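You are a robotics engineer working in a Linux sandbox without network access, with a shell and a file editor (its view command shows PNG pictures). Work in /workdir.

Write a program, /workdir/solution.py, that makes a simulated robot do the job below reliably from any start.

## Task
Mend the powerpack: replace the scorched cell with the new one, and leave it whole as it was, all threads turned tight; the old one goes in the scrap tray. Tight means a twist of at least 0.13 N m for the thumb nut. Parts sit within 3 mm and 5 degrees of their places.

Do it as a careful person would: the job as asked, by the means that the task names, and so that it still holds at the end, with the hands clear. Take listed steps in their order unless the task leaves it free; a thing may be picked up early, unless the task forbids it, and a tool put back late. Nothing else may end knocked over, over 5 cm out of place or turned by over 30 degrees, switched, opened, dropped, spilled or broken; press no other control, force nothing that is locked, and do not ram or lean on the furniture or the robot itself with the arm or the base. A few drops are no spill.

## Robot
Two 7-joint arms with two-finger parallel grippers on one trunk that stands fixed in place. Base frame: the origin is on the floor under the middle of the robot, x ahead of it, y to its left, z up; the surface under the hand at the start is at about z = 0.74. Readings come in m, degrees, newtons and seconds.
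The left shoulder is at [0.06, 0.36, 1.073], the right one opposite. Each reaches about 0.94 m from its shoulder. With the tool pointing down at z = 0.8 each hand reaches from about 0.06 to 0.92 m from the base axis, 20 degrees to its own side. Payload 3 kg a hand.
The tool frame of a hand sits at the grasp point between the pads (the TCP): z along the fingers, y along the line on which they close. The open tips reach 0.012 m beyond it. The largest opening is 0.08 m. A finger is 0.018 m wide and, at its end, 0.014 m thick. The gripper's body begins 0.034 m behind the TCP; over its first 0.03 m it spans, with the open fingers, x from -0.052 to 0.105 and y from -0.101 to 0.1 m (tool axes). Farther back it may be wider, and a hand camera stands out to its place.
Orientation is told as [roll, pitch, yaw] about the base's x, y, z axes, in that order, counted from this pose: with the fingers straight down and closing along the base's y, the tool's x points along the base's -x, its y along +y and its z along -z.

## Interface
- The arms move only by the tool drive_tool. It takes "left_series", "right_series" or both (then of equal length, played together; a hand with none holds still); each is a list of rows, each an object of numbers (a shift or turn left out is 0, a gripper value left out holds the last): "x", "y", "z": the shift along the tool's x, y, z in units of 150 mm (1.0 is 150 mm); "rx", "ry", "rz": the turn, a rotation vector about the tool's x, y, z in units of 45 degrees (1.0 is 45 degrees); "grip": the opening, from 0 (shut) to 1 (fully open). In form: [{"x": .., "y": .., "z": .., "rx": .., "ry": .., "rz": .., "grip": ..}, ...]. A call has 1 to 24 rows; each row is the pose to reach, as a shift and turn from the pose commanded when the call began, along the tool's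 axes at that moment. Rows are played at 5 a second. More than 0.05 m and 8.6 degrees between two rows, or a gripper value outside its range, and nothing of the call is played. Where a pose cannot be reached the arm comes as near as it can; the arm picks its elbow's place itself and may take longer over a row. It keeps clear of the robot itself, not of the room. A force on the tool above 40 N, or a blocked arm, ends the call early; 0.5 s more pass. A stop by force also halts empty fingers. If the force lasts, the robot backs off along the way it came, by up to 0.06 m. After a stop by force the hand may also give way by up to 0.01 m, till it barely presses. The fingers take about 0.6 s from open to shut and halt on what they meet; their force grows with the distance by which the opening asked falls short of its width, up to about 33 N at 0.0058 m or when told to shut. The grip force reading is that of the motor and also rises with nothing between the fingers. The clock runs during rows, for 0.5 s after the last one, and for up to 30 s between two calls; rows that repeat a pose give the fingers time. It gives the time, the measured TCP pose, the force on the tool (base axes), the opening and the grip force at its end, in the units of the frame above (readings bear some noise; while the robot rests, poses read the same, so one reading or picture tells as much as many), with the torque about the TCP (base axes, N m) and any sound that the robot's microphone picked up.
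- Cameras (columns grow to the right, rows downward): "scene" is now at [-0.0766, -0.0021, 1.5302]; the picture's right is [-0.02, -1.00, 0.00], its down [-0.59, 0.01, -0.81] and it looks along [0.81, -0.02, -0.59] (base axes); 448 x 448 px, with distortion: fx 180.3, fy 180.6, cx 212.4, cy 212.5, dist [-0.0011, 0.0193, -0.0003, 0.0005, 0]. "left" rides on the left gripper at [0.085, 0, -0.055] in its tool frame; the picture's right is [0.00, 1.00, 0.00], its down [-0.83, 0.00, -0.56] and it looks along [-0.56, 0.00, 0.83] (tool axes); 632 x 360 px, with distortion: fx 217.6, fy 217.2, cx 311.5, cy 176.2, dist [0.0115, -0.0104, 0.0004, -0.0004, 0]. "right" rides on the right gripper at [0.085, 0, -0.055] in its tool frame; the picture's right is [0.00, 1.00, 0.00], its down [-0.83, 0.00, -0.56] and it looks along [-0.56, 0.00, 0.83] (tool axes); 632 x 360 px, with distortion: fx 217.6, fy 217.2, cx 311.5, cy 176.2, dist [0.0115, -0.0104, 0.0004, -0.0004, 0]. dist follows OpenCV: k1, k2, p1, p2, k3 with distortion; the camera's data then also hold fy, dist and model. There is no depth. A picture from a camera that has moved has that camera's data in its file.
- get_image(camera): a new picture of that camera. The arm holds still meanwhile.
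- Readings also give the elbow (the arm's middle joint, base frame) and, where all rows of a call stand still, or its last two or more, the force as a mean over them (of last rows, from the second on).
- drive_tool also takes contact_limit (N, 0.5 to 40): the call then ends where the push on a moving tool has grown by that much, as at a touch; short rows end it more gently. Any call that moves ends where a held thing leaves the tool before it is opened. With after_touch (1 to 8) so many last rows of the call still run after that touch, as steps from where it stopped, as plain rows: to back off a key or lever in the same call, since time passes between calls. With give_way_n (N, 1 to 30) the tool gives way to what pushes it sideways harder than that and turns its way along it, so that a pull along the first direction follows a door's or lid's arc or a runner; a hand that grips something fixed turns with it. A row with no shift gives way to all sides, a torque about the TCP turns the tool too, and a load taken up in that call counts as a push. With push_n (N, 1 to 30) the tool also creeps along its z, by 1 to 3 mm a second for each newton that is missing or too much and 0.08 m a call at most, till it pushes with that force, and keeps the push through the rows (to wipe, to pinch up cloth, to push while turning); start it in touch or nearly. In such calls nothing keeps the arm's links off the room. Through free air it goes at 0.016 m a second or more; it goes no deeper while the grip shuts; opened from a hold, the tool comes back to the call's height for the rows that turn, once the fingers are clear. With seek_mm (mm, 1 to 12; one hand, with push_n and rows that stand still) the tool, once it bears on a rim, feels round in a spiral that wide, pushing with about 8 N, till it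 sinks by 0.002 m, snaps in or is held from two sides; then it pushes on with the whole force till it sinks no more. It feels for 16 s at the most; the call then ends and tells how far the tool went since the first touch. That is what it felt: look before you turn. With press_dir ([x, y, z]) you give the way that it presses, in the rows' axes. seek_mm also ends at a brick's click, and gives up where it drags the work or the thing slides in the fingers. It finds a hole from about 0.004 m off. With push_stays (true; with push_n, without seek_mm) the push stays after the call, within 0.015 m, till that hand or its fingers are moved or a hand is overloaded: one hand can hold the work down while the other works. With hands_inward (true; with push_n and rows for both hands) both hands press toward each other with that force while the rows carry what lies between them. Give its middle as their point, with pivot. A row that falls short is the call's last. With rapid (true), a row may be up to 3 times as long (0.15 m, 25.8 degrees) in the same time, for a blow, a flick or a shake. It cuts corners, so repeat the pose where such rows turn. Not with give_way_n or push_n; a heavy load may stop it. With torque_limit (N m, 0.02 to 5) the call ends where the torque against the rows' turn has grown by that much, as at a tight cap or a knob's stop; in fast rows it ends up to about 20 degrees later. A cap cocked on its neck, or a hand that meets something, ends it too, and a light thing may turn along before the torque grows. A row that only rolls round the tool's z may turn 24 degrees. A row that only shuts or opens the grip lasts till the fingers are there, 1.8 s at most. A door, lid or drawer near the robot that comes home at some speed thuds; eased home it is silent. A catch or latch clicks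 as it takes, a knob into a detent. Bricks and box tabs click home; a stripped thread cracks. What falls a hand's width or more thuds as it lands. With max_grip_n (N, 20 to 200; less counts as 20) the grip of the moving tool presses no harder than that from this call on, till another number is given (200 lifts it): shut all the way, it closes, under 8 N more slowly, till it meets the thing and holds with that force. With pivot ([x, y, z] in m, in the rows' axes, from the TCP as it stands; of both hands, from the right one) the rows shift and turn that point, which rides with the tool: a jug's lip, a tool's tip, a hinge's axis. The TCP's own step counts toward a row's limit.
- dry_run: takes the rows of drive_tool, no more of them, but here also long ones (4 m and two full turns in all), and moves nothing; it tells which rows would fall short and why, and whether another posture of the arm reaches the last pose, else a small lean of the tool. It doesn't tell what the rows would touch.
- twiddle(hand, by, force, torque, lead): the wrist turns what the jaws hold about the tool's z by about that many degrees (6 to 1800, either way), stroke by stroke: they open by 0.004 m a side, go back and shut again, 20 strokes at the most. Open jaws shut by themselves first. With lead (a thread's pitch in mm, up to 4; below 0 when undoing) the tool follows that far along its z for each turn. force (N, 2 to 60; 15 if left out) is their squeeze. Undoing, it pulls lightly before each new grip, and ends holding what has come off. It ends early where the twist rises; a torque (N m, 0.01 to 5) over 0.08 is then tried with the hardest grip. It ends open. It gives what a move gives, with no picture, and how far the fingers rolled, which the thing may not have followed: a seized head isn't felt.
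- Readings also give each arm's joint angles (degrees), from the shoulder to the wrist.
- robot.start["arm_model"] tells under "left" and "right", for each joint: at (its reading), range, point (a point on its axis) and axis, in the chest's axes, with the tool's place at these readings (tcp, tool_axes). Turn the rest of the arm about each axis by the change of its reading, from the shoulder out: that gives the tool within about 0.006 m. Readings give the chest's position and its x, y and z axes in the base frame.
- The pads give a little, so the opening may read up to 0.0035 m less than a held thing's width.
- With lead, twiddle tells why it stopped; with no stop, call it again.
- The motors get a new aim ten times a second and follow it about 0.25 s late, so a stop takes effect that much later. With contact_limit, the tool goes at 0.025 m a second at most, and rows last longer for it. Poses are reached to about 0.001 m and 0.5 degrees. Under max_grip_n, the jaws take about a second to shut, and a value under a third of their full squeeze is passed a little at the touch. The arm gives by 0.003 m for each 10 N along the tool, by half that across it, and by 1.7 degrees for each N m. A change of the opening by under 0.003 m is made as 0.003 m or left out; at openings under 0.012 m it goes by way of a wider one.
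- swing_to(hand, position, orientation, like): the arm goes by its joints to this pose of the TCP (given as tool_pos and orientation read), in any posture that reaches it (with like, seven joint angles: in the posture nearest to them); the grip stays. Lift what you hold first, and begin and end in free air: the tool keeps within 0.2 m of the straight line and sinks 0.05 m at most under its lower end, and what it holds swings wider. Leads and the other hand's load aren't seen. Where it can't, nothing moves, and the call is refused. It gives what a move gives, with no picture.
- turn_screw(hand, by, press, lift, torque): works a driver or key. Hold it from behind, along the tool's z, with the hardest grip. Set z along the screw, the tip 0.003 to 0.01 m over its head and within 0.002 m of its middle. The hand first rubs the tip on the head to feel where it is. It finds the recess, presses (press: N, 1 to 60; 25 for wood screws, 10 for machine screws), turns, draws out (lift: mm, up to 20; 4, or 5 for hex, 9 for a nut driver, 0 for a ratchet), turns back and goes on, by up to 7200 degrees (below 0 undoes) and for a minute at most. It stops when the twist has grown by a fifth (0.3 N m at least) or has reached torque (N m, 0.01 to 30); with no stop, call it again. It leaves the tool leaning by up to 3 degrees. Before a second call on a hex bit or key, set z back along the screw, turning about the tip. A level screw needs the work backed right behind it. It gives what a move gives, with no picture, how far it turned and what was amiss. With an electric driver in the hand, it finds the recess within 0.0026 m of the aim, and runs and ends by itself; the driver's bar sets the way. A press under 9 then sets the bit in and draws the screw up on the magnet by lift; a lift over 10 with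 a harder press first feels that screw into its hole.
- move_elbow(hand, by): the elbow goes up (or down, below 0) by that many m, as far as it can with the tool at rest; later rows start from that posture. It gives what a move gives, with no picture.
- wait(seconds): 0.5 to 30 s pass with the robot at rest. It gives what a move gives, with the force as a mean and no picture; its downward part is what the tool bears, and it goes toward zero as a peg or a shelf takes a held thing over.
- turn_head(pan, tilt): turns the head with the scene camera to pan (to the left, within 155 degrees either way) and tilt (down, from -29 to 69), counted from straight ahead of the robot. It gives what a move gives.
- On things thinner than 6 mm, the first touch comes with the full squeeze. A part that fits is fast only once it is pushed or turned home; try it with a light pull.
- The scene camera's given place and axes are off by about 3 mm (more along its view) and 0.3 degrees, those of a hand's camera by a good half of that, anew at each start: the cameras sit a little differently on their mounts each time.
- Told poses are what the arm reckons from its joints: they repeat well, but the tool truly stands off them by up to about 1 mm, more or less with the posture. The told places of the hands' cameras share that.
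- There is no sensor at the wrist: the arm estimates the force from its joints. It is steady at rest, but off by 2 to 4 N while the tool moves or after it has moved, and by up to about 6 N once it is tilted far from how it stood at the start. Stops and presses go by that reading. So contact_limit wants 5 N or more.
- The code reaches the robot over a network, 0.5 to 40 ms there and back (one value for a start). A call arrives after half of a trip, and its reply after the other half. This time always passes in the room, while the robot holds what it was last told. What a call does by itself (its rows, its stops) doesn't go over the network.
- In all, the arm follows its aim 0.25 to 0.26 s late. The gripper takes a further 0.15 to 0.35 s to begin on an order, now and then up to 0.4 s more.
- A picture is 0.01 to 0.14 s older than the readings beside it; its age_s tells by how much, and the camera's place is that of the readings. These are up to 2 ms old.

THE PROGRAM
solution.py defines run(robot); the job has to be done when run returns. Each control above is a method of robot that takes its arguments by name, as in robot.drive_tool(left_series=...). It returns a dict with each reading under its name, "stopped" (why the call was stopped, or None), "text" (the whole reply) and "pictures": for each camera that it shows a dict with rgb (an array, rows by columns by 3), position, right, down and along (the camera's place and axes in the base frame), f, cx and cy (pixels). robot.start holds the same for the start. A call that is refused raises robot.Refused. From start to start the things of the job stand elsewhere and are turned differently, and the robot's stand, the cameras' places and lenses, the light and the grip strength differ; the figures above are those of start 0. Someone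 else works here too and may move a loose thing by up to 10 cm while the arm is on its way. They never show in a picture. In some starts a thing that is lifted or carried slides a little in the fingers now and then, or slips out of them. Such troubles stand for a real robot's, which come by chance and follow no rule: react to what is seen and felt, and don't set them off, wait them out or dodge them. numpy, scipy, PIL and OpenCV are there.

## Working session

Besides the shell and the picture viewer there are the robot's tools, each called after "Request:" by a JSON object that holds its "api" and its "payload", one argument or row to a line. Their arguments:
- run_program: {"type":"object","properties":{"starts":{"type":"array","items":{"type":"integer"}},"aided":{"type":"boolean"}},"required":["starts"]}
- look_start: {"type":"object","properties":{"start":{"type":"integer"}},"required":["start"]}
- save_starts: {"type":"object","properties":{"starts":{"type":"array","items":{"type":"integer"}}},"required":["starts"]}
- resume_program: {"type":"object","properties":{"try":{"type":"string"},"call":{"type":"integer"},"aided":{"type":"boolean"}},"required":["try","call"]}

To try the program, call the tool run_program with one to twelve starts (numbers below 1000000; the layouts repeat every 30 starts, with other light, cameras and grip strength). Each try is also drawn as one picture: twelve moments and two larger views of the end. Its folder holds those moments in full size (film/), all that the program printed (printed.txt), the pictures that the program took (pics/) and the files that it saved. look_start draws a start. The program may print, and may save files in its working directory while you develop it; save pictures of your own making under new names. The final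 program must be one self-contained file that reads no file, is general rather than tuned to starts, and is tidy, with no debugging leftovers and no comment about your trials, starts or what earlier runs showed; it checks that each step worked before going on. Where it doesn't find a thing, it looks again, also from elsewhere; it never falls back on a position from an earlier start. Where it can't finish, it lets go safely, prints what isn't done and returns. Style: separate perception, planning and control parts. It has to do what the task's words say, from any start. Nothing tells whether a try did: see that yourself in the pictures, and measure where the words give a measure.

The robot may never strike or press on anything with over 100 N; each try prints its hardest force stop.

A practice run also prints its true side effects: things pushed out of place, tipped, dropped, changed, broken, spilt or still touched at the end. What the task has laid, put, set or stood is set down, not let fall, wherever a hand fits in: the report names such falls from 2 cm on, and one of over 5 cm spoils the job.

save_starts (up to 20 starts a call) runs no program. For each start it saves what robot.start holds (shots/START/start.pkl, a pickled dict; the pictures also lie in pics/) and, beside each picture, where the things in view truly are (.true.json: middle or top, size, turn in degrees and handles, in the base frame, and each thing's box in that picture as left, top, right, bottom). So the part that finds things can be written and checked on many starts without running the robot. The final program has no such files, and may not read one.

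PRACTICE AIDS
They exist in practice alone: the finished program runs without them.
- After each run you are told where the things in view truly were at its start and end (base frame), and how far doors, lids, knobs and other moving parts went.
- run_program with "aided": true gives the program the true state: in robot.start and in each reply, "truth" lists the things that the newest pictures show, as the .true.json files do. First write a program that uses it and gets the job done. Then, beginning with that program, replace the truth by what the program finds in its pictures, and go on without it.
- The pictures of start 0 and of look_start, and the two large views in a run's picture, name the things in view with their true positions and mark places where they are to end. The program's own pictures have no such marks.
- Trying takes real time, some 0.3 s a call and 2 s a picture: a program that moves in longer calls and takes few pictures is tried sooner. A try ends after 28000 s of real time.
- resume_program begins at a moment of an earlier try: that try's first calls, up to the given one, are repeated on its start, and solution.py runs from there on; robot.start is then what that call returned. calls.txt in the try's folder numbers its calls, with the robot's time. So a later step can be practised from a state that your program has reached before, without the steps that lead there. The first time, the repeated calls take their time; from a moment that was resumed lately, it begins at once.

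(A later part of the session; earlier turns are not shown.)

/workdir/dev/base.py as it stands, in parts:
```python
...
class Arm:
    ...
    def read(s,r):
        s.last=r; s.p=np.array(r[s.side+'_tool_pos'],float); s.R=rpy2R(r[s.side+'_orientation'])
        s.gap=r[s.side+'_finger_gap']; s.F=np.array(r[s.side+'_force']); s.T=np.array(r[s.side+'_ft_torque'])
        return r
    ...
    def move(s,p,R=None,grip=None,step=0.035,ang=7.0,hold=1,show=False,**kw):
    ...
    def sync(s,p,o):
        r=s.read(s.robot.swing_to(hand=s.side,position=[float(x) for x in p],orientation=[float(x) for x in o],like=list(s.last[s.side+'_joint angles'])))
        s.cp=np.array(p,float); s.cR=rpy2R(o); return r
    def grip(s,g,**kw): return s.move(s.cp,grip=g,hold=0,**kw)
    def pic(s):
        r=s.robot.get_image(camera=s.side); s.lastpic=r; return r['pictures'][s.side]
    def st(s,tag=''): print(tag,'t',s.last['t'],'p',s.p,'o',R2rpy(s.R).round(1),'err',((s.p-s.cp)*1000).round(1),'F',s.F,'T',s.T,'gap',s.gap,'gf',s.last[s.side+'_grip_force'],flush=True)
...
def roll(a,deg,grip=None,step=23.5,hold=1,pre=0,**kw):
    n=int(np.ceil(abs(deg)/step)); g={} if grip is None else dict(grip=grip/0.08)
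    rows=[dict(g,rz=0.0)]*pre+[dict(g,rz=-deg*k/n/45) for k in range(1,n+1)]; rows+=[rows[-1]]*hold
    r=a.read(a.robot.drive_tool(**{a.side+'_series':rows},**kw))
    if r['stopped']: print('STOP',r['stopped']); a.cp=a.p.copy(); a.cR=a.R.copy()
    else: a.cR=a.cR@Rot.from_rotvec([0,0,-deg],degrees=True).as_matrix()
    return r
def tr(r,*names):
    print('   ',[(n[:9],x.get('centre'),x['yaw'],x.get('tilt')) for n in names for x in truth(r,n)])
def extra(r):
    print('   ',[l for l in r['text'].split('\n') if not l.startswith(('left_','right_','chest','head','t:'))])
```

View /workdir/v/a.png

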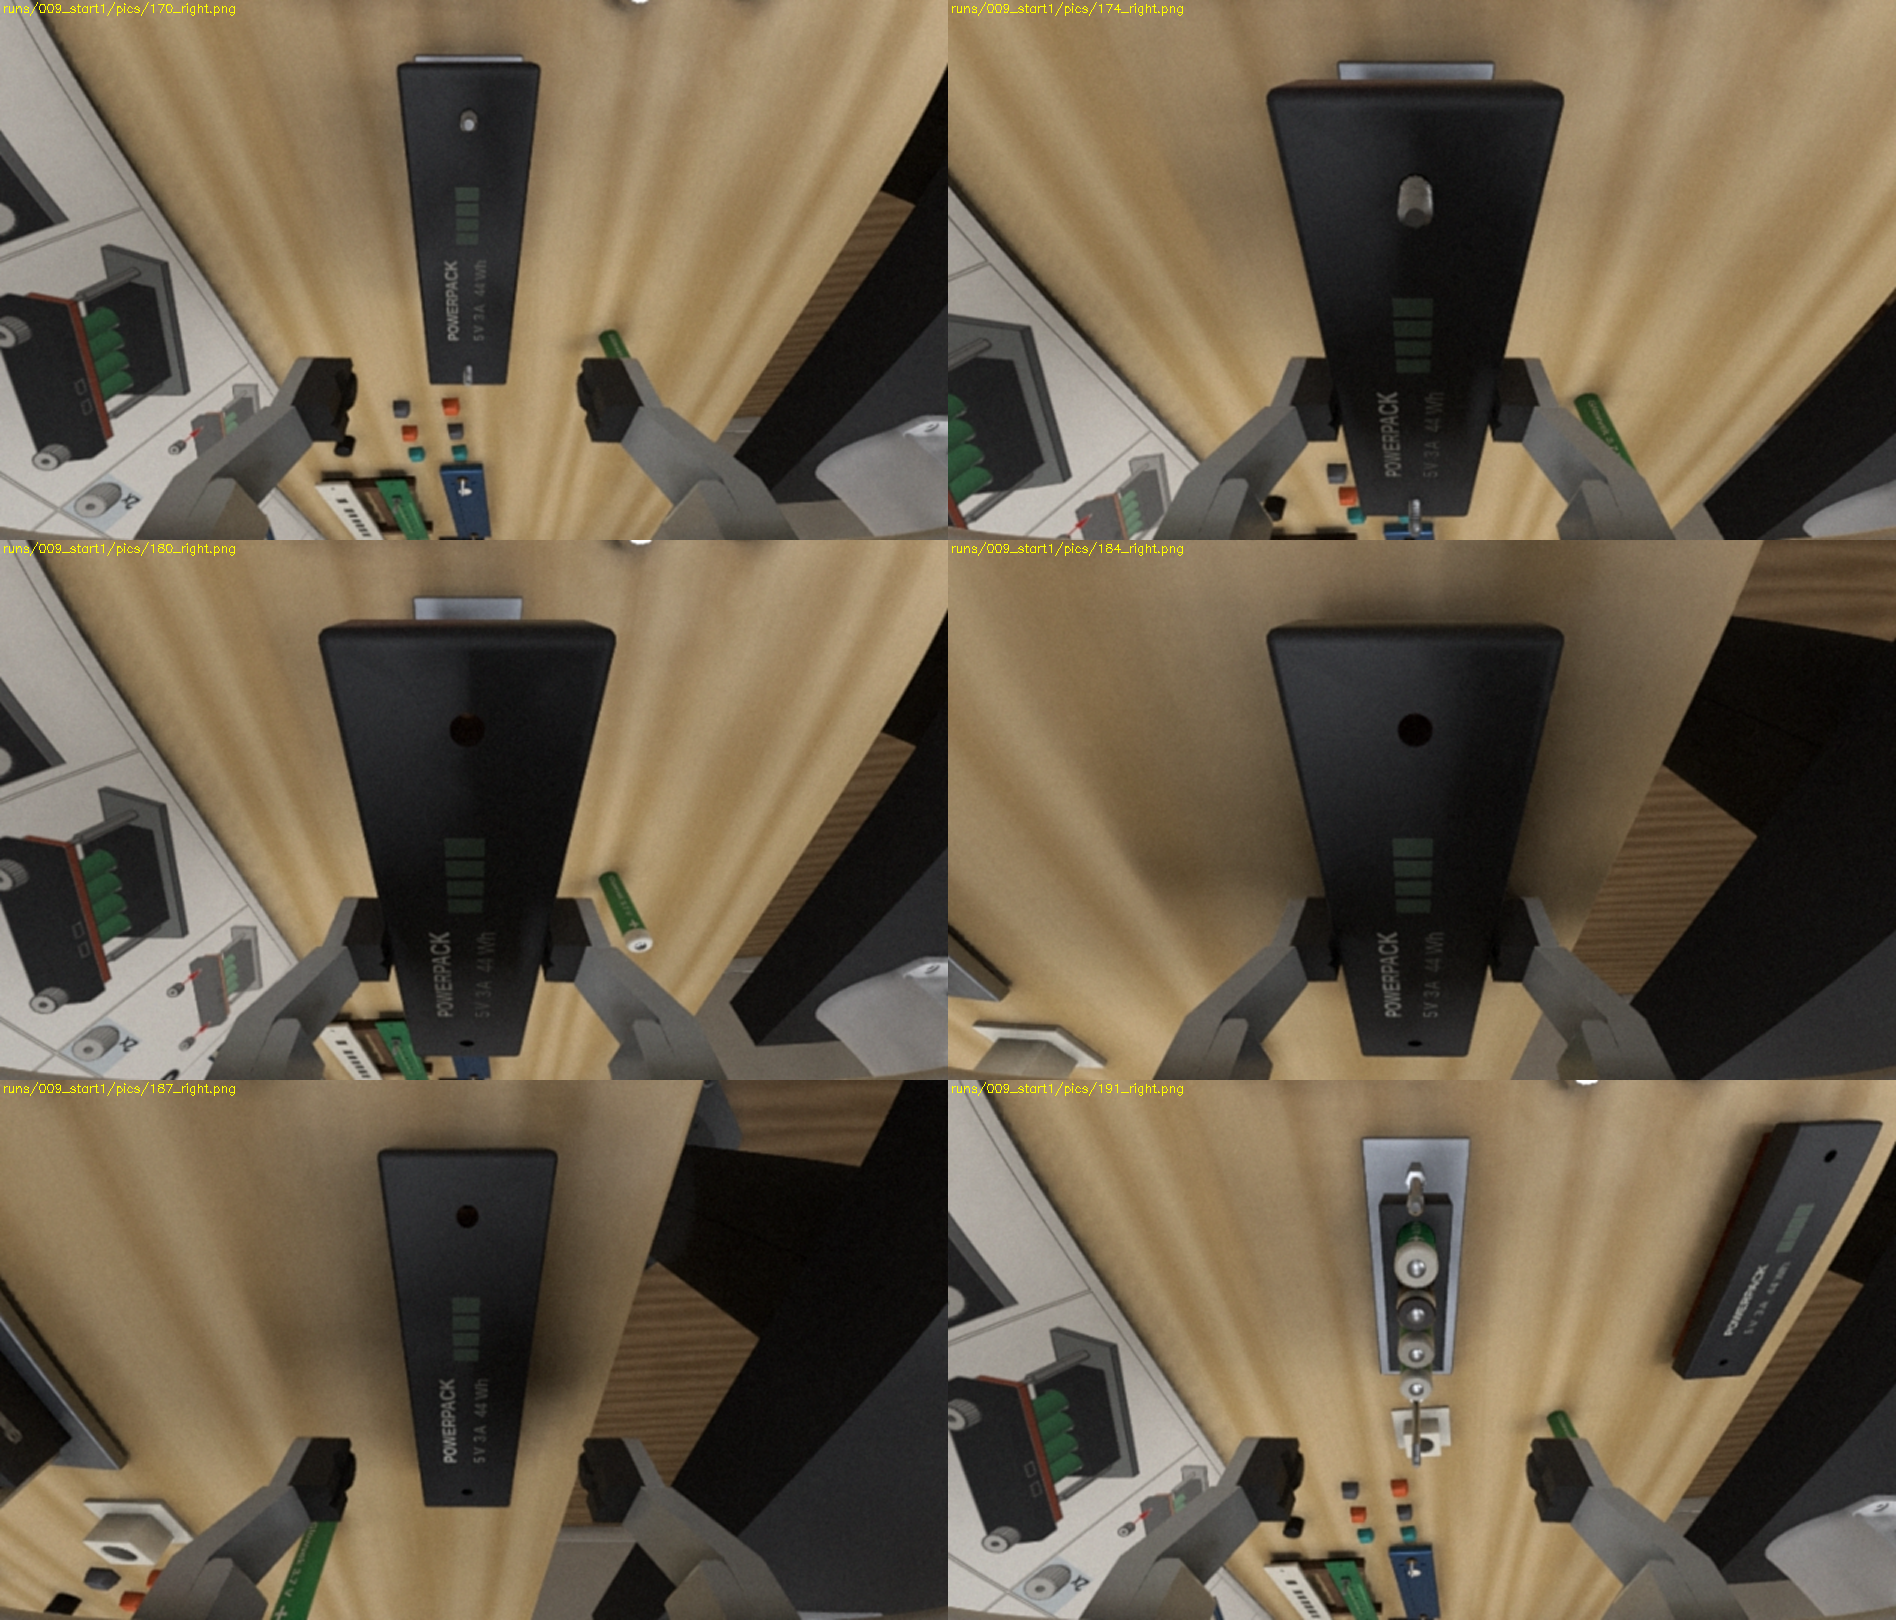

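View /workdir/v/b.png

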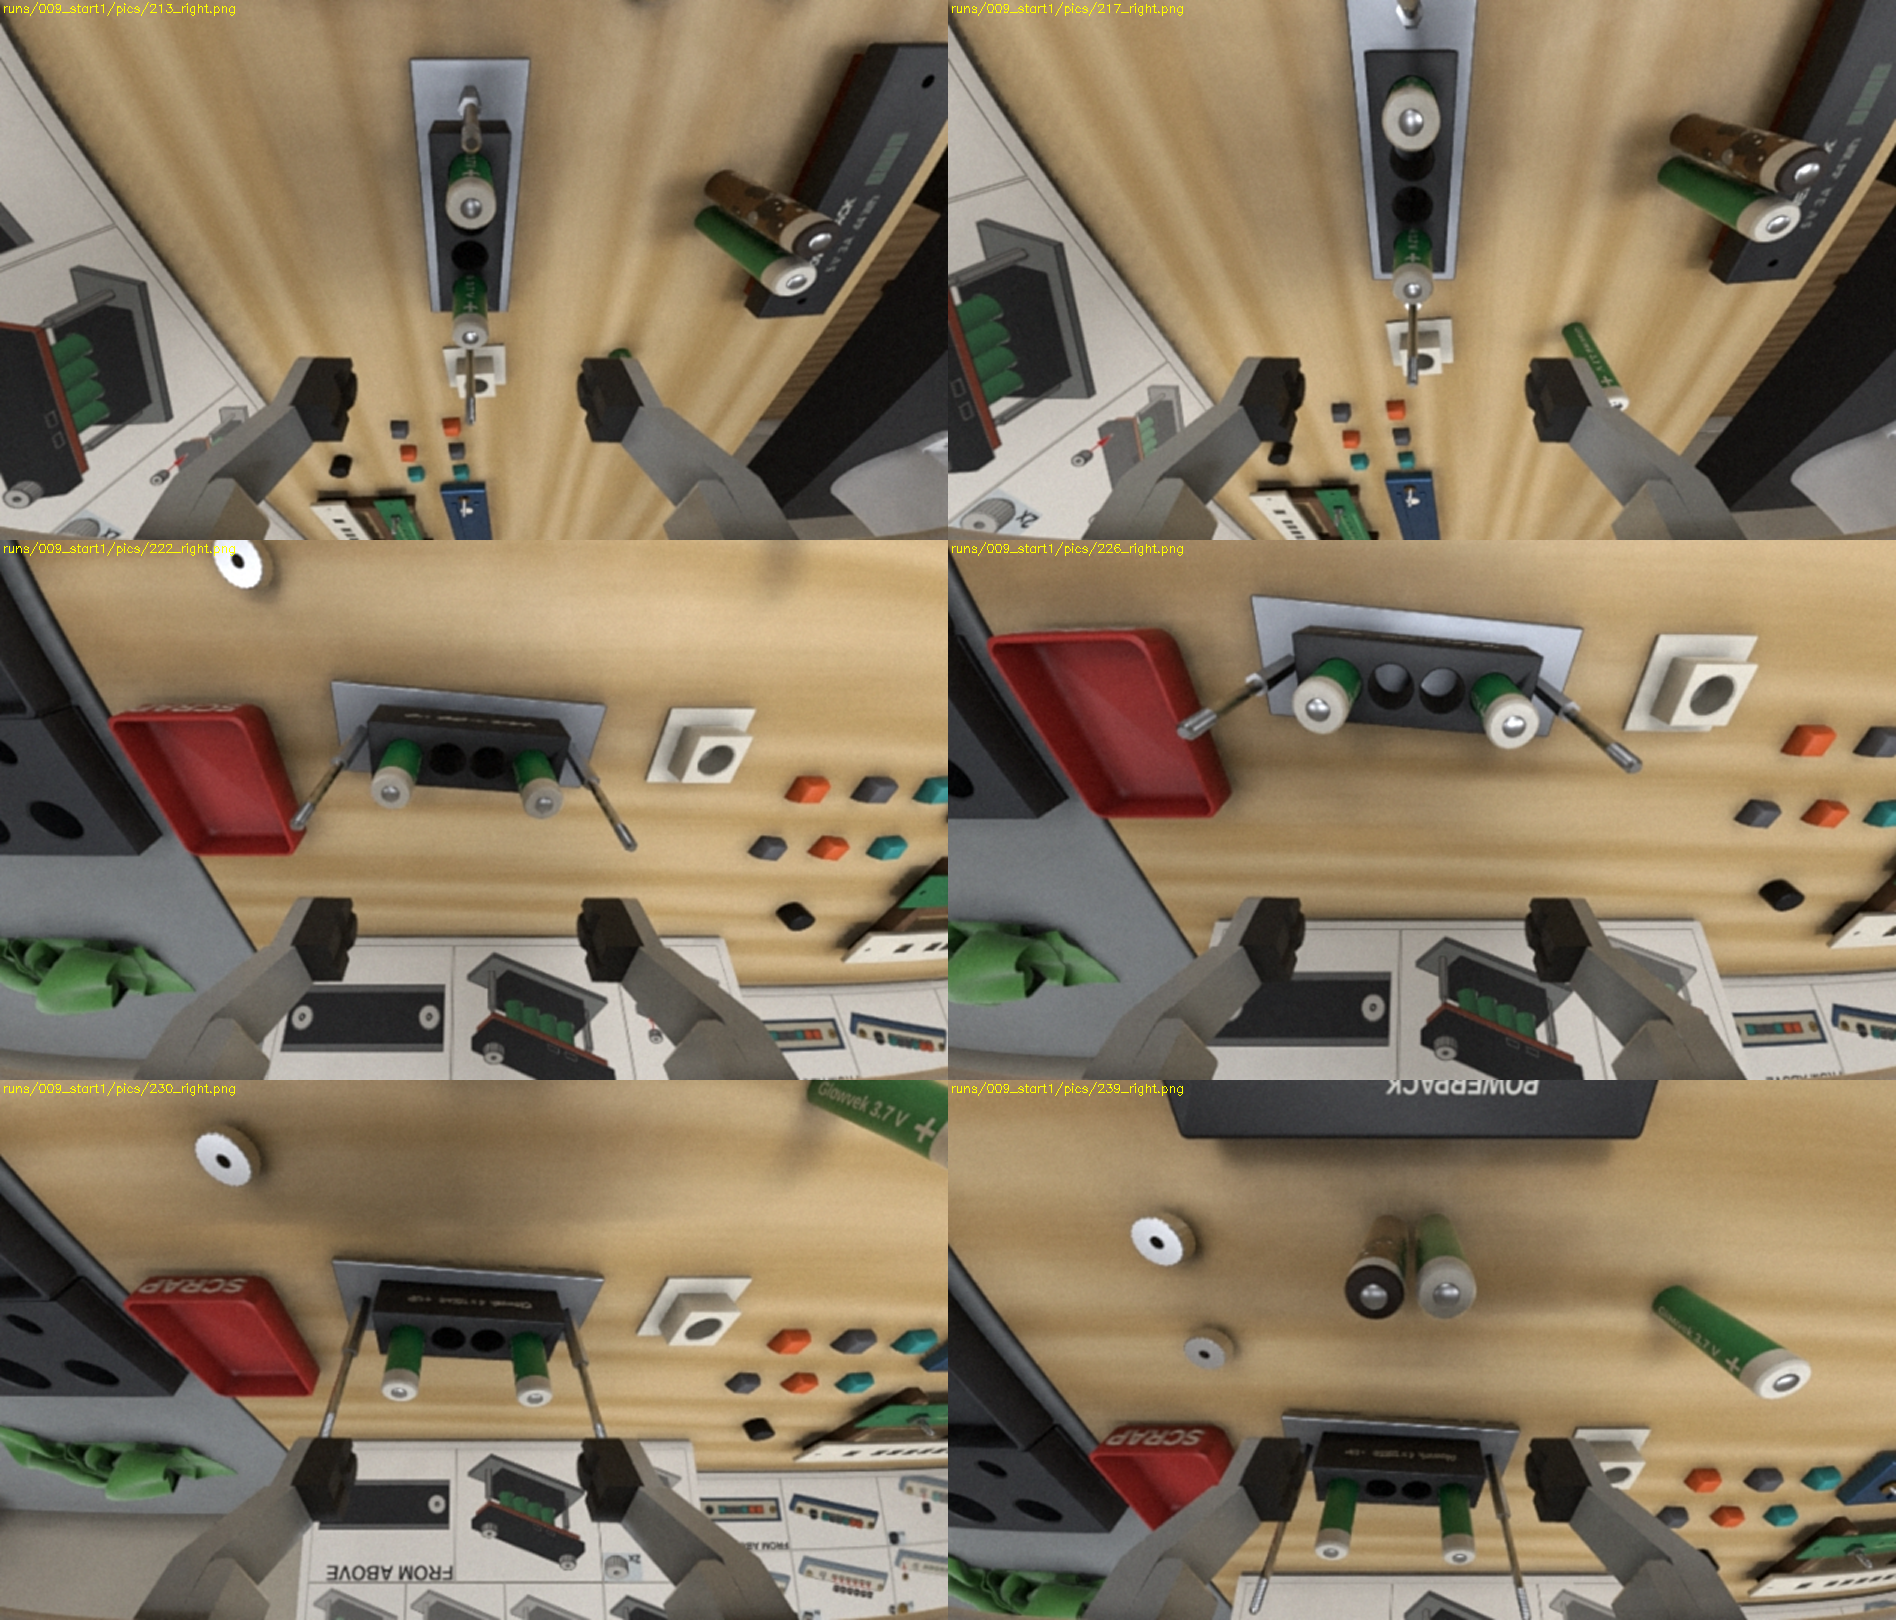

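```bash
cd /workdir; cat > dev/e6.py <<'E'
def run(robot):
    a=Arm(robot,'right')
    a.sync([0.556,-0.039,0.87],[0,0,85]); Y=a.cR
    c=np.array([0.556,-0.039]); z=0.8285
    a.move([*c,z],step=0.015,grip=0.06); a.grip(0)
    a.move([*c,z+0.04],step=0.005); a.st('up'); a.pic(); tr(a.lastpic,'contact lid','cell frame','powerpack base')
    ex=Y[:2,1]; ey=Y[:2,0]
    for dx,dy in [(0,0),(0.8,0),(-0.8,0),(1.5,0),(0,0),(0,0.8),(0,-0.8),(0,1.5),(0,0),(2.5,0),(0,0)]:
        q=c+(dx*ex+dy*ey)/1000
        a.move([*q,z+0.038]); a.st('over %s %s'%(dx,dy))
        a.move([*q,z-0.003],step=0.004,contact_limit=7); a.st('   down'); extra(a.last) if len(a.last['text'].split('\n'))>22 else 0
        a.pic(); tr(a.lastpic,'contact lid','cell frame','powerpack base')
        a.move([*q,z+0.04],step=0.005); a.st('   up'); a.pic(); tr(a.lastpic,'contact lid','cell frame','powerpack base')
E
cat dev/base.py dev/e6.py > solution.py
```

```text
(no output)
```

Request:
{"api": "resume_program", "payload": {
  "try": "008_start1",
  "call": 138,
  "aided": true
}}

```text
start 1: the program ran to its end; ended at 282 s after 60 calls; force stops 0; side effects: bp lid is still touched; picture: runs/010_start1/film.png
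truly, at the start (base frame, m): cell frame middle [0.563, -0.045, 0.81], turned -90.0 degrees; contact lid middle [0.563, -0.045, 0.822], turned -90.0 degrees; battery cell middle [0.563, -0.011, 0.781], turned -90.0 degrees; battery cell middle [0.563, -0.034, 0.781], turned -90.0 degrees; new cell middle [0.443, 0.103, 0.773], turned 100.0 degrees; battery cell middle [0.563, -0.079, 0.781], turned -90.0 degrees; thumb nut middle [0.563, 0.018, 0.836], turned -90.0 degrees; thumb nut middle [0.563, -0.108, 0.836], turned -90.0 degrees; scorched cell middle [0.563, -0.056, 0.781], turned -90.0 degrees; scrap tray top [0.585, -0.195, 0.744], turned -90.0 degrees; swab tube middle [0.47, -0.294, 0.785], turned -90.0 degrees; lens fluid bottle middle [0.48, -0.347, 0.774], turned -90.0 degrees; red lens brush middle [0.38, -0.312, 0.788], turned -90.0 degrees; air blower middle [0.385, -0.377, 0.798], turned -90.0 degrees; putty pot middle [0.475, -0.417, 0.769], turned -90.0 degrees; cleaning caddy middle [0.483, -0.372, 0.752], turned -90.0 degrees
truly, at the end (base frame, m): cell frame middle [0.556, -0.038, 0.85], turned -95.0 degrees; contact lid middle [0.556, -0.038, 0.862], turned -95.0 degrees; battery cell middle [0.559, -0.005, 0.781], turned -95.0 degrees; battery cell middle [0.557, -0.028, 0.781], turned -95.0 degrees; new cell middle [0.443, 0.103, 0.773], turned 100.0 degrees; battery cell middle [0.553, -0.073, 0.781], turned -95.0 degrees; thumb nut middle [0.41, -0.14, 0.746], turned -47.0 degrees; thumb nut middle [0.469, -0.141, 0.746], turned 153.0 degrees; scorched cell middle [0.555, -0.05, 0.781], turned -95.0 degrees; scrap tray top [0.585, -0.195, 0.744], turned -90.0 degrees; powerpack base middle [0.556, -0.039, 0.79], turned -95.0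 degrees; cell stand middle [0.563, 0.105, 0.751], turned -90.0 degrees; scrap tray middle [0.585, -0.195, 0.752], turned -90.0 degrees; orange keycap middle [0.594, 0.192, 0.745], turned -90.0 degrees; grey keycap middle [0.646, 0.192, 0.745], turned -97.0 degrees; swab tube middle [0.47, -0.294, 0.785], turned -90.0 degrees
]
over 0 0 t 272.8 p [ 0.5562 -0.0374  0.8667] o [-0.2 -0.2 85.1] err [0.2 1.6 0.2] F [ 0.6 -0.1 -1.1] T [-0.11 -0.05  0.08] gap 0.0434 gf 44.8
STOP stopped in row 4 (right hand): the force on the tool changed by as much as was asked; the commanded 
   down t 274.1 p [ 0.5561 -0.0375  0.8605] o [-0.1 -0.2 85.1] err [0.1 1.5 0. ] F [ 0.7 -0.2  0.2] T [-0.1  -0.01  0.25] gap 0.0434 gf 44.9
    [('contact l', [0.556, -0.038, 0.854], -95.0, 0), ('cell fram', [0.556, -0.038, 0.842], -95.0, 0), ('powerpack', [0.556, -0.039, 0.79], -95.0, 0)]
   up t 275.3 p [ 0.5562 -0.0376  0.868 ] o [-0.1 -0.2 85.1] err [ 0.2  1.4 -0.5] F [ 1.   0.4 -2. ] T [-0.15 -0.12 -0.06] gap 0.0434 gf 45.0
    [('contact l', [0.556, -0.038, 0.862], -95.0, 0), ('cell fram', [0.556, -0.038, 0.85], -95.0, 0), ('powerpack', [0.556, -0.039, 0.79], -95.0, 0)]
over 2.5 0 t 276.3 p [ 0.5541 -0.0371  0.8667] o [-0.2 -0.2 85.1] err [0.6 1.7 0.2] F [ 1.6  0.3 -1.9] T [-0.02  0.02  0.01] gap 0.0434 gf 44.6
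STOP stopped in row 4 (right hand): the force on the tool changed by as much as was asked; the commanded 
   down t 277.6 p [ 0.5538 -0.0365  0.8617] o [-0.2 -0.2 85.1] err [0.3 2.3 0. ] F [1.  0.3 0.6] T [-0.16  0.08  0.13] gap 0.0434 gf 45.3
    [('contact l', [0.554, -0.037, 0.856], -95.0, 0), ('cell fram', [0.554, -0.037, 0.844], -95.0, 0), ('powerpack', [0.556, -0.039, 0.79], -95.0, 0)]
   up t 278.8 p [ 0.554  -0.037   0.8682] o [-0.1 -0.2 85.1] err [ 0.5  1.8 -0.3] F [ 0.7  0.2 -2.2] T [ 0.    0.08 -0.12] gap 0.0434 gf 44.9
    [('contact l', [0.554, -0.037, 0.862], -95.0, 0), ('cell fram', [0.554, -0.037, 0.85], -95.0, 0), ('powerpack', [0.556, -0.039, 0.79], -95.0, 0)]
over 0 0 t 279.8 p [ 0.5558 -0.0372  0.8668] o [-0.2 -0.2 85.1] err [-0.2  1.8  0.3] F [ 0.   0.1 -1.3] T [-0.12  0.04  0.05] gap 0.0434 gf 44.8
STOP stopped in row 4 (right hand): the force on the tool changed by as much as was asked; the commanded 
   down t 281.1 p [ 0.556  -0.0376  0.8603] o [-0.1 -0.2 85.1] err [0.  1.4 0. ] F [-0.4 -0.6 -0.2] T [-0.09 -0.11  0.3 ] gap 0.0434 gf 44.8
    [('contact l', [0.556, -0.038, 0.854], -95.0, 0), ('cell fram', [0.556, -0.038, 0.842], -95.0, 0), ('powerpack', [0.556, -0.039, 0.79], -95.0, 0)]
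   up t 282.3 p [ 0.5559 -0.0375  0.8679] o [-0.1 -0.2 85.1] err [-0.1  1.5 -0.6] F [-0.7  0.  -2.6] T [-0.04 -0.22  0.02] gap 0.0434 gf 44.9
    [('contact l', [0.556, -0.038, 0.862], -95.0, 0), ('cell fram', [0.556, -0.038, 0.85], -95.0, 0), ('powerpack', [0.556, -0.039, 0.79], -95.0, 0)]
```

```bash
cd /workdir; d=$(ls -d runs/* | tail -1); grep -v ^left $d/printed.txt | cut -c1-230; tail -1 $d/calls.txt
```

```text
up t 221.9 p [ 0.5556 -0.0393  0.8685] o [-0.  -0.1 85.1] err [-0.4 -0.3  0. ] F [-1.   0.6 -3.7] T [-0.35 -0.13 -0.07] gap 0.0434 gf 45.0
    [('contact l', [0.556, -0.04, 0.863], -95.0, 0), ('cell fram', [0.556, -0.04, 0.851], -95.0, 0), ('powerpack', [0.556, -0.039, 0.79], -95.0, 0)]
over 0 0 t 222.9 p [ 0.5554 -0.0394  0.8662] o [-0.  -0.1 85.1] err [-0.6 -0.4 -0.3] F [-0.3  0.5 -2.9] T [-0.24  0.03  0.1 ] gap 0.0434 gf 45.0
STOP stopped in row 12 (right hand): the force on the tool changed by as much as was asked; the commanded
   down t 225.9 p [ 0.556  -0.0386  0.8283] o [-0.  -0.1 85.1] err [0.  0.4 0. ] F [ 1.  -0.8  0.7] T [ 0.06 -0.04  0.28] gap 0.0434 gf 44.7
    [('contact l', [0.556, -0.039, 0.822], -95.0, 0), ('cell fram', [0.556, -0.039, 0.81], -95.0, 0), ('powerpack', [0.556, -0.039, 0.79], -95.0, 0)]
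   up t 228.5 p [ 0.5557 -0.0389  0.8686] o [-0.  -0.1 85.1] err [-0.3  0.1  0.1] F [-1.1  0.2 -2.6] T [ 0.02 -0.09 -0.05] gap 0.0434 gf 44.8
    [('contact l', [0.556, -0.039, 0.863], -95.0, 0), ('cell fram', [0.556, -0.039, 0.851], -95.0, 0), ('powerpack', [0.556, -0.039, 0.79], -95.0, 0)]
over 0.8 0 t 229.5 p [ 0.5557 -0.039   0.866 ] o [-0.  -0.1 85.1] err [ 0.5 -0.1 -0.5] F [-1.6  0.4 -1.5] T [-0.03 -0.09  0.12] gap 0.0434 gf 45.1
STOP stopped in row 12 (right hand): the force on the tool changed by as much as was asked; the commanded
   down t 232.6 p [ 0.5559 -0.0381  0.8284] o [-0.  -0.1 85.1] err [0.7 0.8 0. ] F [-1.4 -0.6  0.5] T [-0.06 -0.27  0.25] gap 0.0434 gf 45.0
    [('contact l', [0.556, -0.039, 0.822], -95.0, 0), ('cell fram', [0.556, -0.039, 0.81], -95.0, 0), ('powerpack', [0.556, -0.039, 0.79], -95.0, 0)]
   up t 235.2 p [ 0.5555 -0.0379  0.8679] o [-0.  -0.1 85.1] err [ 0.3  1.  -0.6] F [-1.   0.2 -3. ] T [-0.12 -0.33 -0.03] gap 0.0434 gf 44.7
    [('contact l', [0.556, -0.038, 0.862], -95.0, 0), ('cell fram', [0.556, -0.038, 0.85], -95.0, 0), ('powerpack', [0.556, -0.039, 0.79], -95.0, 0)]
over -0.8 0 t 236.2 p [ 0.5574 -0.0383  0.8664] o [-0.  -0.1 85.1] err [ 0.6  0.8 -0.1] F [-1.1  0.  -1.6] T [-0.22 -0.27  0.07] gap 0.0434 gf 44.6
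STOP stopped in row 12 (right hand): the force on the tool changed by as much as was asked; the commanded
   down t 239.3 p [ 0.5566 -0.0384  0.8283] o [-0.  -0.1 85.1] err [-0.2  0.7  0. ] F [-1.1 -0.3 -1.6] T [-0.03 -0.12  0.18] gap 0.0434 gf 44.9
    [('contact l', [0.557, -0.039, 0.822], -95.0, 0), ('cell fram', [0.557, -0.039, 0.81], -95.0, 0), ('powerpack', [0.556, -0.039, 0.79], -95.0, 0)]
   up t 241.9 p [ 0.5569 -0.0384  0.8685] o [-0.  -0.1 85.1] err [0.1 0.7 0. ] F [-1.5 -0.8 -2.8] T [-0.04 -0.12 -0.09] gap 0.0434 gf 44.8
    [('contact l', [0.557, -0.039, 0.863], -95.0, 0), ('cell fram', [0.557, -0.039, 0.851], -95.0, 0), ('powerpack', [0.556, -0.039, 0.79], -95.0, 0)]
over 1.5 0 t 242.9 p [ 0.5544 -0.0382  0.8663] o [-0.  -0.1 85.1] err [-0.1  0.7 -0.2] F [-1.  -1.3 -1.6] T [ 0.11 -0.18  0.11] gap 0.0434 gf 44.3
STOP stopped in row 12 (right hand): the force on the tool changed by as much as was asked; the commanded
   down t 246.0 p [ 0.5553 -0.0385  0.8282] o [-0.2 -0.2 85.1] err [0.8 0.4 0. ] F [ 1.  -2.   0.7] T [-0.07  0.14  0.12] gap 0.0434 gf 45.1
    [('contact l', [0.555, -0.039, 0.822], -95.0, 0), ('cell fram', [0.555, -0.039, 0.81], -95.0, 0), ('powerpack', [0.556, -0.039, 0.79], -95.0, 0)]
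   up t 248.6 p [ 0.5551 -0.0389  0.8687] o [-0.1 -0.2 85.1] err [ 0.6 -0.   0.2] F [-0.1 -0.1 -3.1] T [ 0.04 -0.11 -0.07] gap 0.0434 gf 44.7
    [('contact l', [0.555, -0.039, 0.863], -95.0, 0), ('cell fram', [0.555, -0.039, 0.851], -95.0, 0), ('powerpack', [0.556, -0.039, 0.79], -95.0, 0)]
over 0 0 t 249.6 p [ 0.5561 -0.0389  0.8666] o [-0.1 -0.2 85.1] err [0.1 0.1 0.1] F [-0.5 -0.2 -2.3] T [-0.07 -0.12  0.06] gap 0.0434 gf 44.9
STOP stopped in row 12 (right hand): the force on the tool changed by as much as was asked; the commanded
   down t 252.6 p [ 0.5561 -0.0386  0.8284] o [-0.1 -0.1 85.1] err [0.1 0.4 0. ] F [-2.4  0.3  1.7] T [-0.13 -0.33  0.24] gap 0.0434 gf 45.2
    [('contact l', [0.556, -0.039, 0.822], -95.0, 0), ('cell fram', [0.556, -0.039, 0.81], -95.0, 0), ('powerpack', [0.556, -0.039, 0.79], -95.0, 0)]
   up t 255.2 p [ 0.5559 -0.0389  0.8685] o [-0.1 -0.2 85.1] err [-0.1  0.1  0. ] F [-1.   1.8 -2.1] T [-0.14 -0.06 -0.02] gap 0.0434 gf 45.0
    [('contact l', [0.556, -0.039, 0.862], -95.0, 0), ('cell fram', [0.556, -0.039, 0.851], -95.0, 0), ('powerpack', [0.556, -0.039, 0.79], -95.0, 0)]
over 0 0.8 t 256.2 p [ 0.5557 -0.0401  0.8665] o [-0.2 -0.2 85.1] err [-0.2 -0.3  0. ] F [-1.4  1.7 -1.5] T [-0.22 -0.1   0.14] gap 0.0434 gf 44.4
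STOP stopped in row 12 (right hand): the force on the tool changed by as much as was asked; the commanded
   down t 259.2 p [ 0.5564 -0.0387  0.8281] o [-0.1 -0.2 85.1] err [0.5 1.1 0. ] F [-0.6 -0.3  0. ] T [-0.09 -0.08  0.08] gap 0.0434 gf 45.2
    [('contact l', [0.556, -0.039, 0.822], -95.0, 0), ('cell fram', [0.556, -0.039, 0.81], -95.0, 0), ('powerpack', [0.556, -0.039, 0.79], -95.0, 0)]
   up t 261.8 p [ 0.5561 -0.0386  0.8687] o [-0.1 -0.2 85.1] err [0.2 1.2 0.2] F [-0.3  0.5 -2.5] T [ 0.02 -0.11 -0.11] gap 0.0434 gf 45.6
    [('contact l', [0.556, -0.039, 0.863], -95.0, 0), ('cell fram', [0.556, -0.039, 0.851], -95.0, 0), ('powerpack', [0.556, -0.039, 0.79], -95.0, 0)]
over 0 -0.8 t 262.8 p [ 0.5564 -0.0371  0.8666] o [-0.2 -0.2 85.1] err [0.3 1.1 0.1] F [-0.8  0.9 -0.8] T [-0.15 -0.16  0.2 ] gap 0.0434 gf 44.5
STOP stopped in row 3 (right hand): the force on the tool changed by as much as was asked; the commanded 
   down t 264.0 p [ 0.5563 -0.0368  0.8611] o [-0.1 -0.2 85.1] err [0.2 1.4 0. ] F [ 0.1  0.2 -0.8] T [-0.22 -0.16  0.07] gap 0.0434 gf 44.7
    [('contact l', [0.556, -0.037, 0.855], -95.0, 0), ('cell fram', [0.556, -0.037, 0.843], -95.0, 0), ('powerpack', [0.556, -0.039, 0.79], -95.0, 0)]
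   up t 265.2 p [ 0.5563 -0.037   0.868 ] o [-0.1 -0.2 85.1] err [ 0.2  1.2 -0.5] F [-1.1  0.9 -2.3] T [-0.1  -0.26 -0.07] gap 0.0434 gf 45.1
    [('contact l', [0.556, -0.037, 0.862], -95.0, 0), ('cell fram', [0.556, -0.037, 0.85], -95.0, 0), ('powerpack', [0.556, -0.039, 0.79], -95.0, 0)]
over 0 1.5 t 266.2 p [ 0.556  -0.0391  0.8663] o [-0.1 -0.2 85.1] err [ 0.1  1.4 -0.2] F [-1.1  1.  -1.6] T [-0.14 -0.1   0.03] gap 0.0434 gf 45.1
STOP stopped in row 12 (right hand): the force on the tool changed by as much as was asked; the commanded
   down t 269.2 p [ 0.556  -0.0388  0.8283] o [-0.1 -0.2 85.1] err [0.1 1.7 0. ] F [-1.9 -0.4  0. ] T [ 0.04 -0.36  0.19] gap 0.0434 gf 44.9
    [('contact l', [0.556, -0.039, 0.822], -95.0, 0), ('cell fram', [0.556, -0.039, 0.81], -95.0, 0), ('powerpack', [0.556, -0.039, 0.79], -95.0, 0)]
   up t 271.8 p [ 0.5561 -0.0386  0.8681] o [-0.1 -0.2 85.1] err [ 0.2  1.9 -0.4] F [ 0.7 -0.5 -2. ] T [-0.01  0.03 -0.03] gap 0.0434 gf 45.1
    [('contact l', [0.556, -0.039, 0.862], -95.0, 0), ('cell fram', [0.556, -0.039, 0.85], -95.0, 0), ('powerpack', [0.556, -0.039, 0.79], -95.0, 0)]
over 0 0 t 272.8 p [ 0.5562 -0.0374  0.8667] o [-0.2 -0.2 85.1] err [0.2 1.6 0.2] F [ 0.6 -0.1 -1.1] T [-0.11 -0.05  0.08] gap 0.0434 gf 44.8
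STOP stopped in row 4 (right hand): the force on the tool changed by as much as was asked; the commanded 
   down t 274.1 p [ 0.5561 -0.0375  0.8605] o [-0.1 -0.2 85.1] err [0.1 1.5 0. ] F [ 0.7 -0.2  0.2] T [-0.1  -0.01  0.25] gap 0.0434 gf 44.9
    [('contact l', [0.556, -0.038, 0.854], -95.0, 0), ('cell fram', [0.556, -0.038, 0.842], -95.0, 0), ('powerpack', [0.556, -0.039, 0.79], -95.0, 0)]
   up t 275.3 p [ 0.5562 -0.0376  0.868 ] o [-0.1 -0.2 85.1] err [ 0.2  1.4 -0.5] F [ 1.   0.4 -2. ] T [-0.15 -0.12 -0.06] gap 0.0434 gf 45.0
    [('contact l', [0.556, -0.038, 0.862], -95.0, 0), ('cell fram', [0.556, -0.038, 0.85], -95.0, 0), ('powerpack', [0.556, -0.039, 0.79], -95.0, 0)]
over 2.5 0 t 276.3 p [ 0.5541 -0.0371  0.8667] o [-0.2 -0.2 85.1] err [0.6 1.7 0.2] F [ 1.6  0.3 -1.9] T [-0.02  0.02  0.01] gap 0.0434 gf 44.6
STOP stopped in row 4 (right hand): the force on the tool changed by as much as was asked; the commanded 
   down t 277.6 p [ 0.5538 -0.0365  0.8617] o [-0.2 -0.2 85.1] err [0.3 2.3 0. ] F [1.  0.3 0.6] T [-0.16  0.08  0.13] gap 0.0434 gf 45.3
    [('contact l', [0.554, -0.037, 0.856], -95.0, 0), ('cell fram', [0.554, -0.037, 0.844], -95.0, 0), ('powerpack', [0.556, -0.039, 0.79], -95.0, 0)]
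   up t 278.8 p [ 0.554  -0.037   0.8682] o [-0.1 -0.2 85.1] err [ 0.5  1.8 -0.3] F [ 0.7  0.2 -2.2] T [ 0.    0.08 -0.12] gap 0.0434 gf 44.9
    [('contact l', [0.554, -0.037, 0.862], -95.0, 0), ('cell fram', [0.554, -0.037, 0.85], -95.0, 0), ('powerpack', [0.556, -0.039, 0.79], -95.0, 0)]
over 0 0 t 279.8 p [ 0.5558 -0.0372  0.8668] o [-0.2 -0.2 85.1] err [-0.2  1.8  0.3] F [ 0.   0.1 -1.3] T [-0.12  0.04  0.05] gap 0.0434 gf 44.8
STOP stopped in row 4 (right hand): the force on the tool changed by as much as was asked; the commanded 
   down t 281.1 p [ 0.556  -0.0376  0.8603] o [-0.1 -0.2 85.1] err [0.  1.4 0. ] F [-0.4 -0.6 -0.2] T [-0.09 -0.11  0.3 ] gap 0.0434 gf 44.8
    [('contact l', [0.556, -0.038, 0.854], -95.0, 0), ('cell fram', [0.556, -0.038, 0.842], -95.0, 0), ('powerpack', [0.556, -0.039, 0.79], -95.0, 0)]
   up t 282.3 p [ 0.5559 -0.0375  0.8679] o [-0.1 -0.2 85.1] err [-0.1  1.5 -0.6] F [-0.7  0.  -2.6] T [-0.04 -0.22  0.02] gap 0.0434 gf 44.9
    [('contact l', [0.556, -0.038, 0.862], -95.0, 0), ('cell fram', [0.556, -0.038, 0.85], -95.0, 0), ('powerpack', [0.556, -0.039, 0.79], -95.0, 0)]
198 282.3 s get_image
```

```bash
cd /workdir; python3 - <<'E'
s=open('dev/base.py').read()
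s=s.replace("    def grip(s,g","""    def go(s,p,R=None,tol=0.0003,**kw):
        R=s.cR if R is None else R; p=np.array(p,float)
        s.move(p,R,hold=0,**kw)
        for k in range(4):
            e=np.linalg.norm(s.p-p); ea=np.degrees(Rot.from_matrix(s.R.T@R).magnitude())
            if e<tol and ea<0.3: break
            s.cp=s.p.copy(); s.cR=s.R.copy(); s.move(p,R,hold=0)
        return k
    def grip(s,g""")
open('dev/base.py','w').write(s)
E
cat > dev/e7.py <<'E'
def run(robot):
    a=Arm(robot,'right')
    a.sync([0.556,-0.039,0.88],[0,0,90]); Y=a.cR
    n=np.array([0.41,-0.14])
    a.move([*n,0.88],grip=0.04); print(a.go([*n,0.77])); a.st(); a.pic(); a.move([*n,0.7535],step=0.008); a.pic(); a.grip(0); a.st('shut'); a.pic()
    a.move([*n,0.87])
    q=np.array([0.556,-0.039])+0.063*np.array([np.sin(np.radians(5)),np.cos(np.radians(5))])
    print(a.go([*q,0.865])); a.st('over'); a.pic(); tr(a.lastpic,'thumb nut')
    print(a.go([*q,0.856])); a.st('over'); a.pic()
    a.move([*q,0.845],step=0.003,contact_limit=6); a.st('down'); a.pic(); tr(a.lastpic,'thumb nut')
    z0=a.p[2]
    roll(a,90); 
    for k in range(15):
        a.move([*q,z0-min(0.005,(k+1)*0.0004)-0.0003],hold=0,grip=0)
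        r=roll(a,-180,torque_limit=0.15 if k>10 else 5); a.st('turned %d'%k); extra(r); 
        if r['stopped'] or k%3==2: a.pic(); tr(a.lastpic,'thumb nut','contact lid')
        if r['stopped']: break
        a.grip(0.03); roll(a,180); a.grip(0)
    a.grip(0.03)
    for T in (0.15,0.2):
        r=a.read(robot.twiddle(hand='right',by=360,force=20,torque=T,lead=0.8)); a.st('tw'); extra(r); a.pic();  tr(a.lastpic,'thumb nut','contact lid')
E
cat dev/base.py dev/e7.py > solution.py
```

```text
(no output)
```

Request:
{"api": "resume_program", "payload": {
  "try": "008_start1",
  "call": 138,
  "aided": true
}}

```text
start 1: the program ran to its end; ended at 415 s after 105 calls; force stops 0; side effects: bp base was pushed out of place; picture: runs/011_start1/film.png
truly, at the start (base frame, m): cell frame middle [0.563, -0.045, 0.81], turned -90.0 degrees; contact lid middle [0.563, -0.045, 0.822], turned -90.0 degrees; battery cell middle [0.563, -0.011, 0.781], turned -90.0 degrees; battery cell middle [0.563, -0.034, 0.781], turned -90.0 degrees; new cell middle [0.443, 0.103, 0.773], turned 100.0 degrees; battery cell middle [0.563, -0.079, 0.781], turned -90.0 degrees; thumb nut middle [0.563, 0.018, 0.836], turned -90.0 degrees; thumb nut middle [0.563, -0.108, 0.836], turned -90.0 degrees; scorched cell middle [0.563, -0.056, 0.781], turned -90.0 degrees; scrap tray top [0.585, -0.195, 0.744], turned -90.0 degrees; swab tube middle [0.47, -0.294, 0.785], turned -90.0 degrees; lens fluid bottle middle [0.48, -0.347, 0.774], turned -90.0 degrees; red lens brush middle [0.38, -0.312, 0.788], turned -90.0 degrees; air blower middle [0.385, -0.377, 0.798], turned -90.0 degrees; putty pot middle [0.475, -0.417, 0.769], turned -90.0 degrees; cleaning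 caddy middle [0.483, -0.372, 0.752], turned -90.0 degrees
truly, at the end (base frame, m): cell frame middle [0.625, 0.012, 0.814], turned -14.0 degrees; contact lid middle [0.624, 0.012, 0.826], turned -14.0 degrees; battery cell middle [0.592, 0.02, 0.781], turned -14.0 degrees; battery cell middle [0.614, 0.014, 0.781], turned -14.0 degrees; new cell middle [0.443, 0.103, 0.773], turned 100.0 degrees; battery cell middle [0.657, 0.004, 0.781], turned -14.0 degrees; thumb nut middle [0.563, 0.026, 0.835], turned 92.0 degrees; thumb nut middle [0.469, -0.141, 0.746], turned 153.0 degrees; scorched cell middle [0.636, 0.009, 0.781], turned -14.0 degrees; scrap tray top [0.585, -0.195, 0.744], turned -90.0 degrees; powerpack base middle [0.624, 0.012, 0.79], turned -14.0 degrees; cell stand middle [0.563, 0.105, 0.751], turned -90.0 degrees; orange keycap middle [0.594, 0.192, 0.745], turned -90.0 degrees; grey keycap middle [0.646, 0.192, 0.745], turned -97.0 degrees; grey keycap middle [0.594, 0.24, 0.745], turned -90.0 degrees; scrap tray middle [0.585, -0.195, 0.752], turned -90.0 degrees
-137.0, 0), ('thumb nut', [0.469, -0.141, 0.746], 153.0, 0), ('contact l', [0.624, 0.014, 0.822], -9.0, 0)]
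turned 9 t 311.0 p [0.5611 0.0233 0.8434] o [ 0.2 -0.2 -0.4] err [-0.4 -0.5  0.3] F [-0.9  1.4  0.2] T [-0.09 -0.11  0.09] gap 0.0198 gf 44.7
    ["right joints allow a turn about the tool's z of: [110.0, -280.0]"]
turned 10 t 318.7 p [0.5616 0.0234 0.8427] o [ 0.2 -0.1 -0.6] err [ 0.1 -0.4 -0. ] F [-0.5  0.2  0.2] T [-0.09 -0.16  0.07] gap 0.0198 gf 44.8
    ["right joints allow a turn about the tool's z of: [110.0, -280.0]"]
turned 11 t 326.6 p [0.5619 0.0237 0.8421] o [ 0.1 -0.2 -0.4] err [ 0.4 -0.1 -0.2] F [-1.9  0.7  0. ] T [-0.02 -0.26  0.17] gap 0.0198 gf 45.1
    ["right joints allow a turn about the tool's z of: [110.0, -280.0]"]
    [('thumb nut', [0.562, 0.024, 0.836], 44.0, 0), ('thumb nut', [0.469, -0.141, 0.746], 153.0, 0), ('contact l', [0.623, 0.014, 0.822], -9.0, 0)]
turned 12 t 334.4 p [0.5613 0.0235 0.842 ] o [ 0.1 -0.1 -0.5] err [-0.2 -0.3 -0.1] F [-0.6  1.8  0.8] T [-0.1  -0.23  0.09] gap 0.0198 gf 45.2
    ["right joints allow a turn about the tool's z of: [110.0, -280.0]"]
STOP stopped in row 4 (right hand): the torque grew by the amount asked; the commanded pose is now the measured one
turned 13 t 341.1 p [0.5615 0.0243 0.8423] o [ -0.4  -0.3 114.3] err [0. 0. 0.] F [-2.2 -0.2  0.2] T [-0.11 -0.24  0.06] gap 0.0198 gf 45.0
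    ["right joints allow a turn about the tool's z of: [230.0, -170.0]", 'stopped in row 4 (right hand): the torque grew by the amount asked; the commanded pose is now the measured one']
    [('thumb nut', [0.562, 0.024, 0.836], 159.0, 0), ('thumb nut', [0.469, -0.141, 0.746], 153.0, 0), ('contact l', [0.623, 0.013, 0.824], -11.0, 2)]
tw t 361.1 p [0.5623 0.0256 0.8426] o [  0.4   0.8 -67.1] err [0.8 1.3 0.3] F [-3.3  0.8  0.1] T [-0.24 -0.4   0.01] gap 0.0319 gf 0.1
    ['fingers rolled: 199.0', 'strokes: 3', 'stopped: the twist at the wrist rose to the torque asked for']
    [('thumb nut', [0.563, 0.025, 0.835], -80.0, 0), ('thumb nut', [0.469, -0.141, 0.746], 153.0, 0), ('contact l', [0.625, 0.013, 0.825], -11.0, 4)]
tw t 415.0 p [0.5616 0.0257 0.8435] o [  -0.8    0.7 -167.7] err [0.1 1.4 1.2] F [-0.8 -1.3 -1.1] T [ 0.11 -0.16  0.13] gap 0.0322 gf 0.0
    ['fingers rolled: 341.0', 'strokes: 6', 'stopped: the twist at the wrist rose to the torque asked for']
    [('thumb nut', [0.563, 0.026, 0.835], 92.0, 0), ('thumb nut', [0.469, -0.141, 0.746], 153.0, 0), ('contact l', [0.624, 0.012, 0.826], -14.0, 6)]
```

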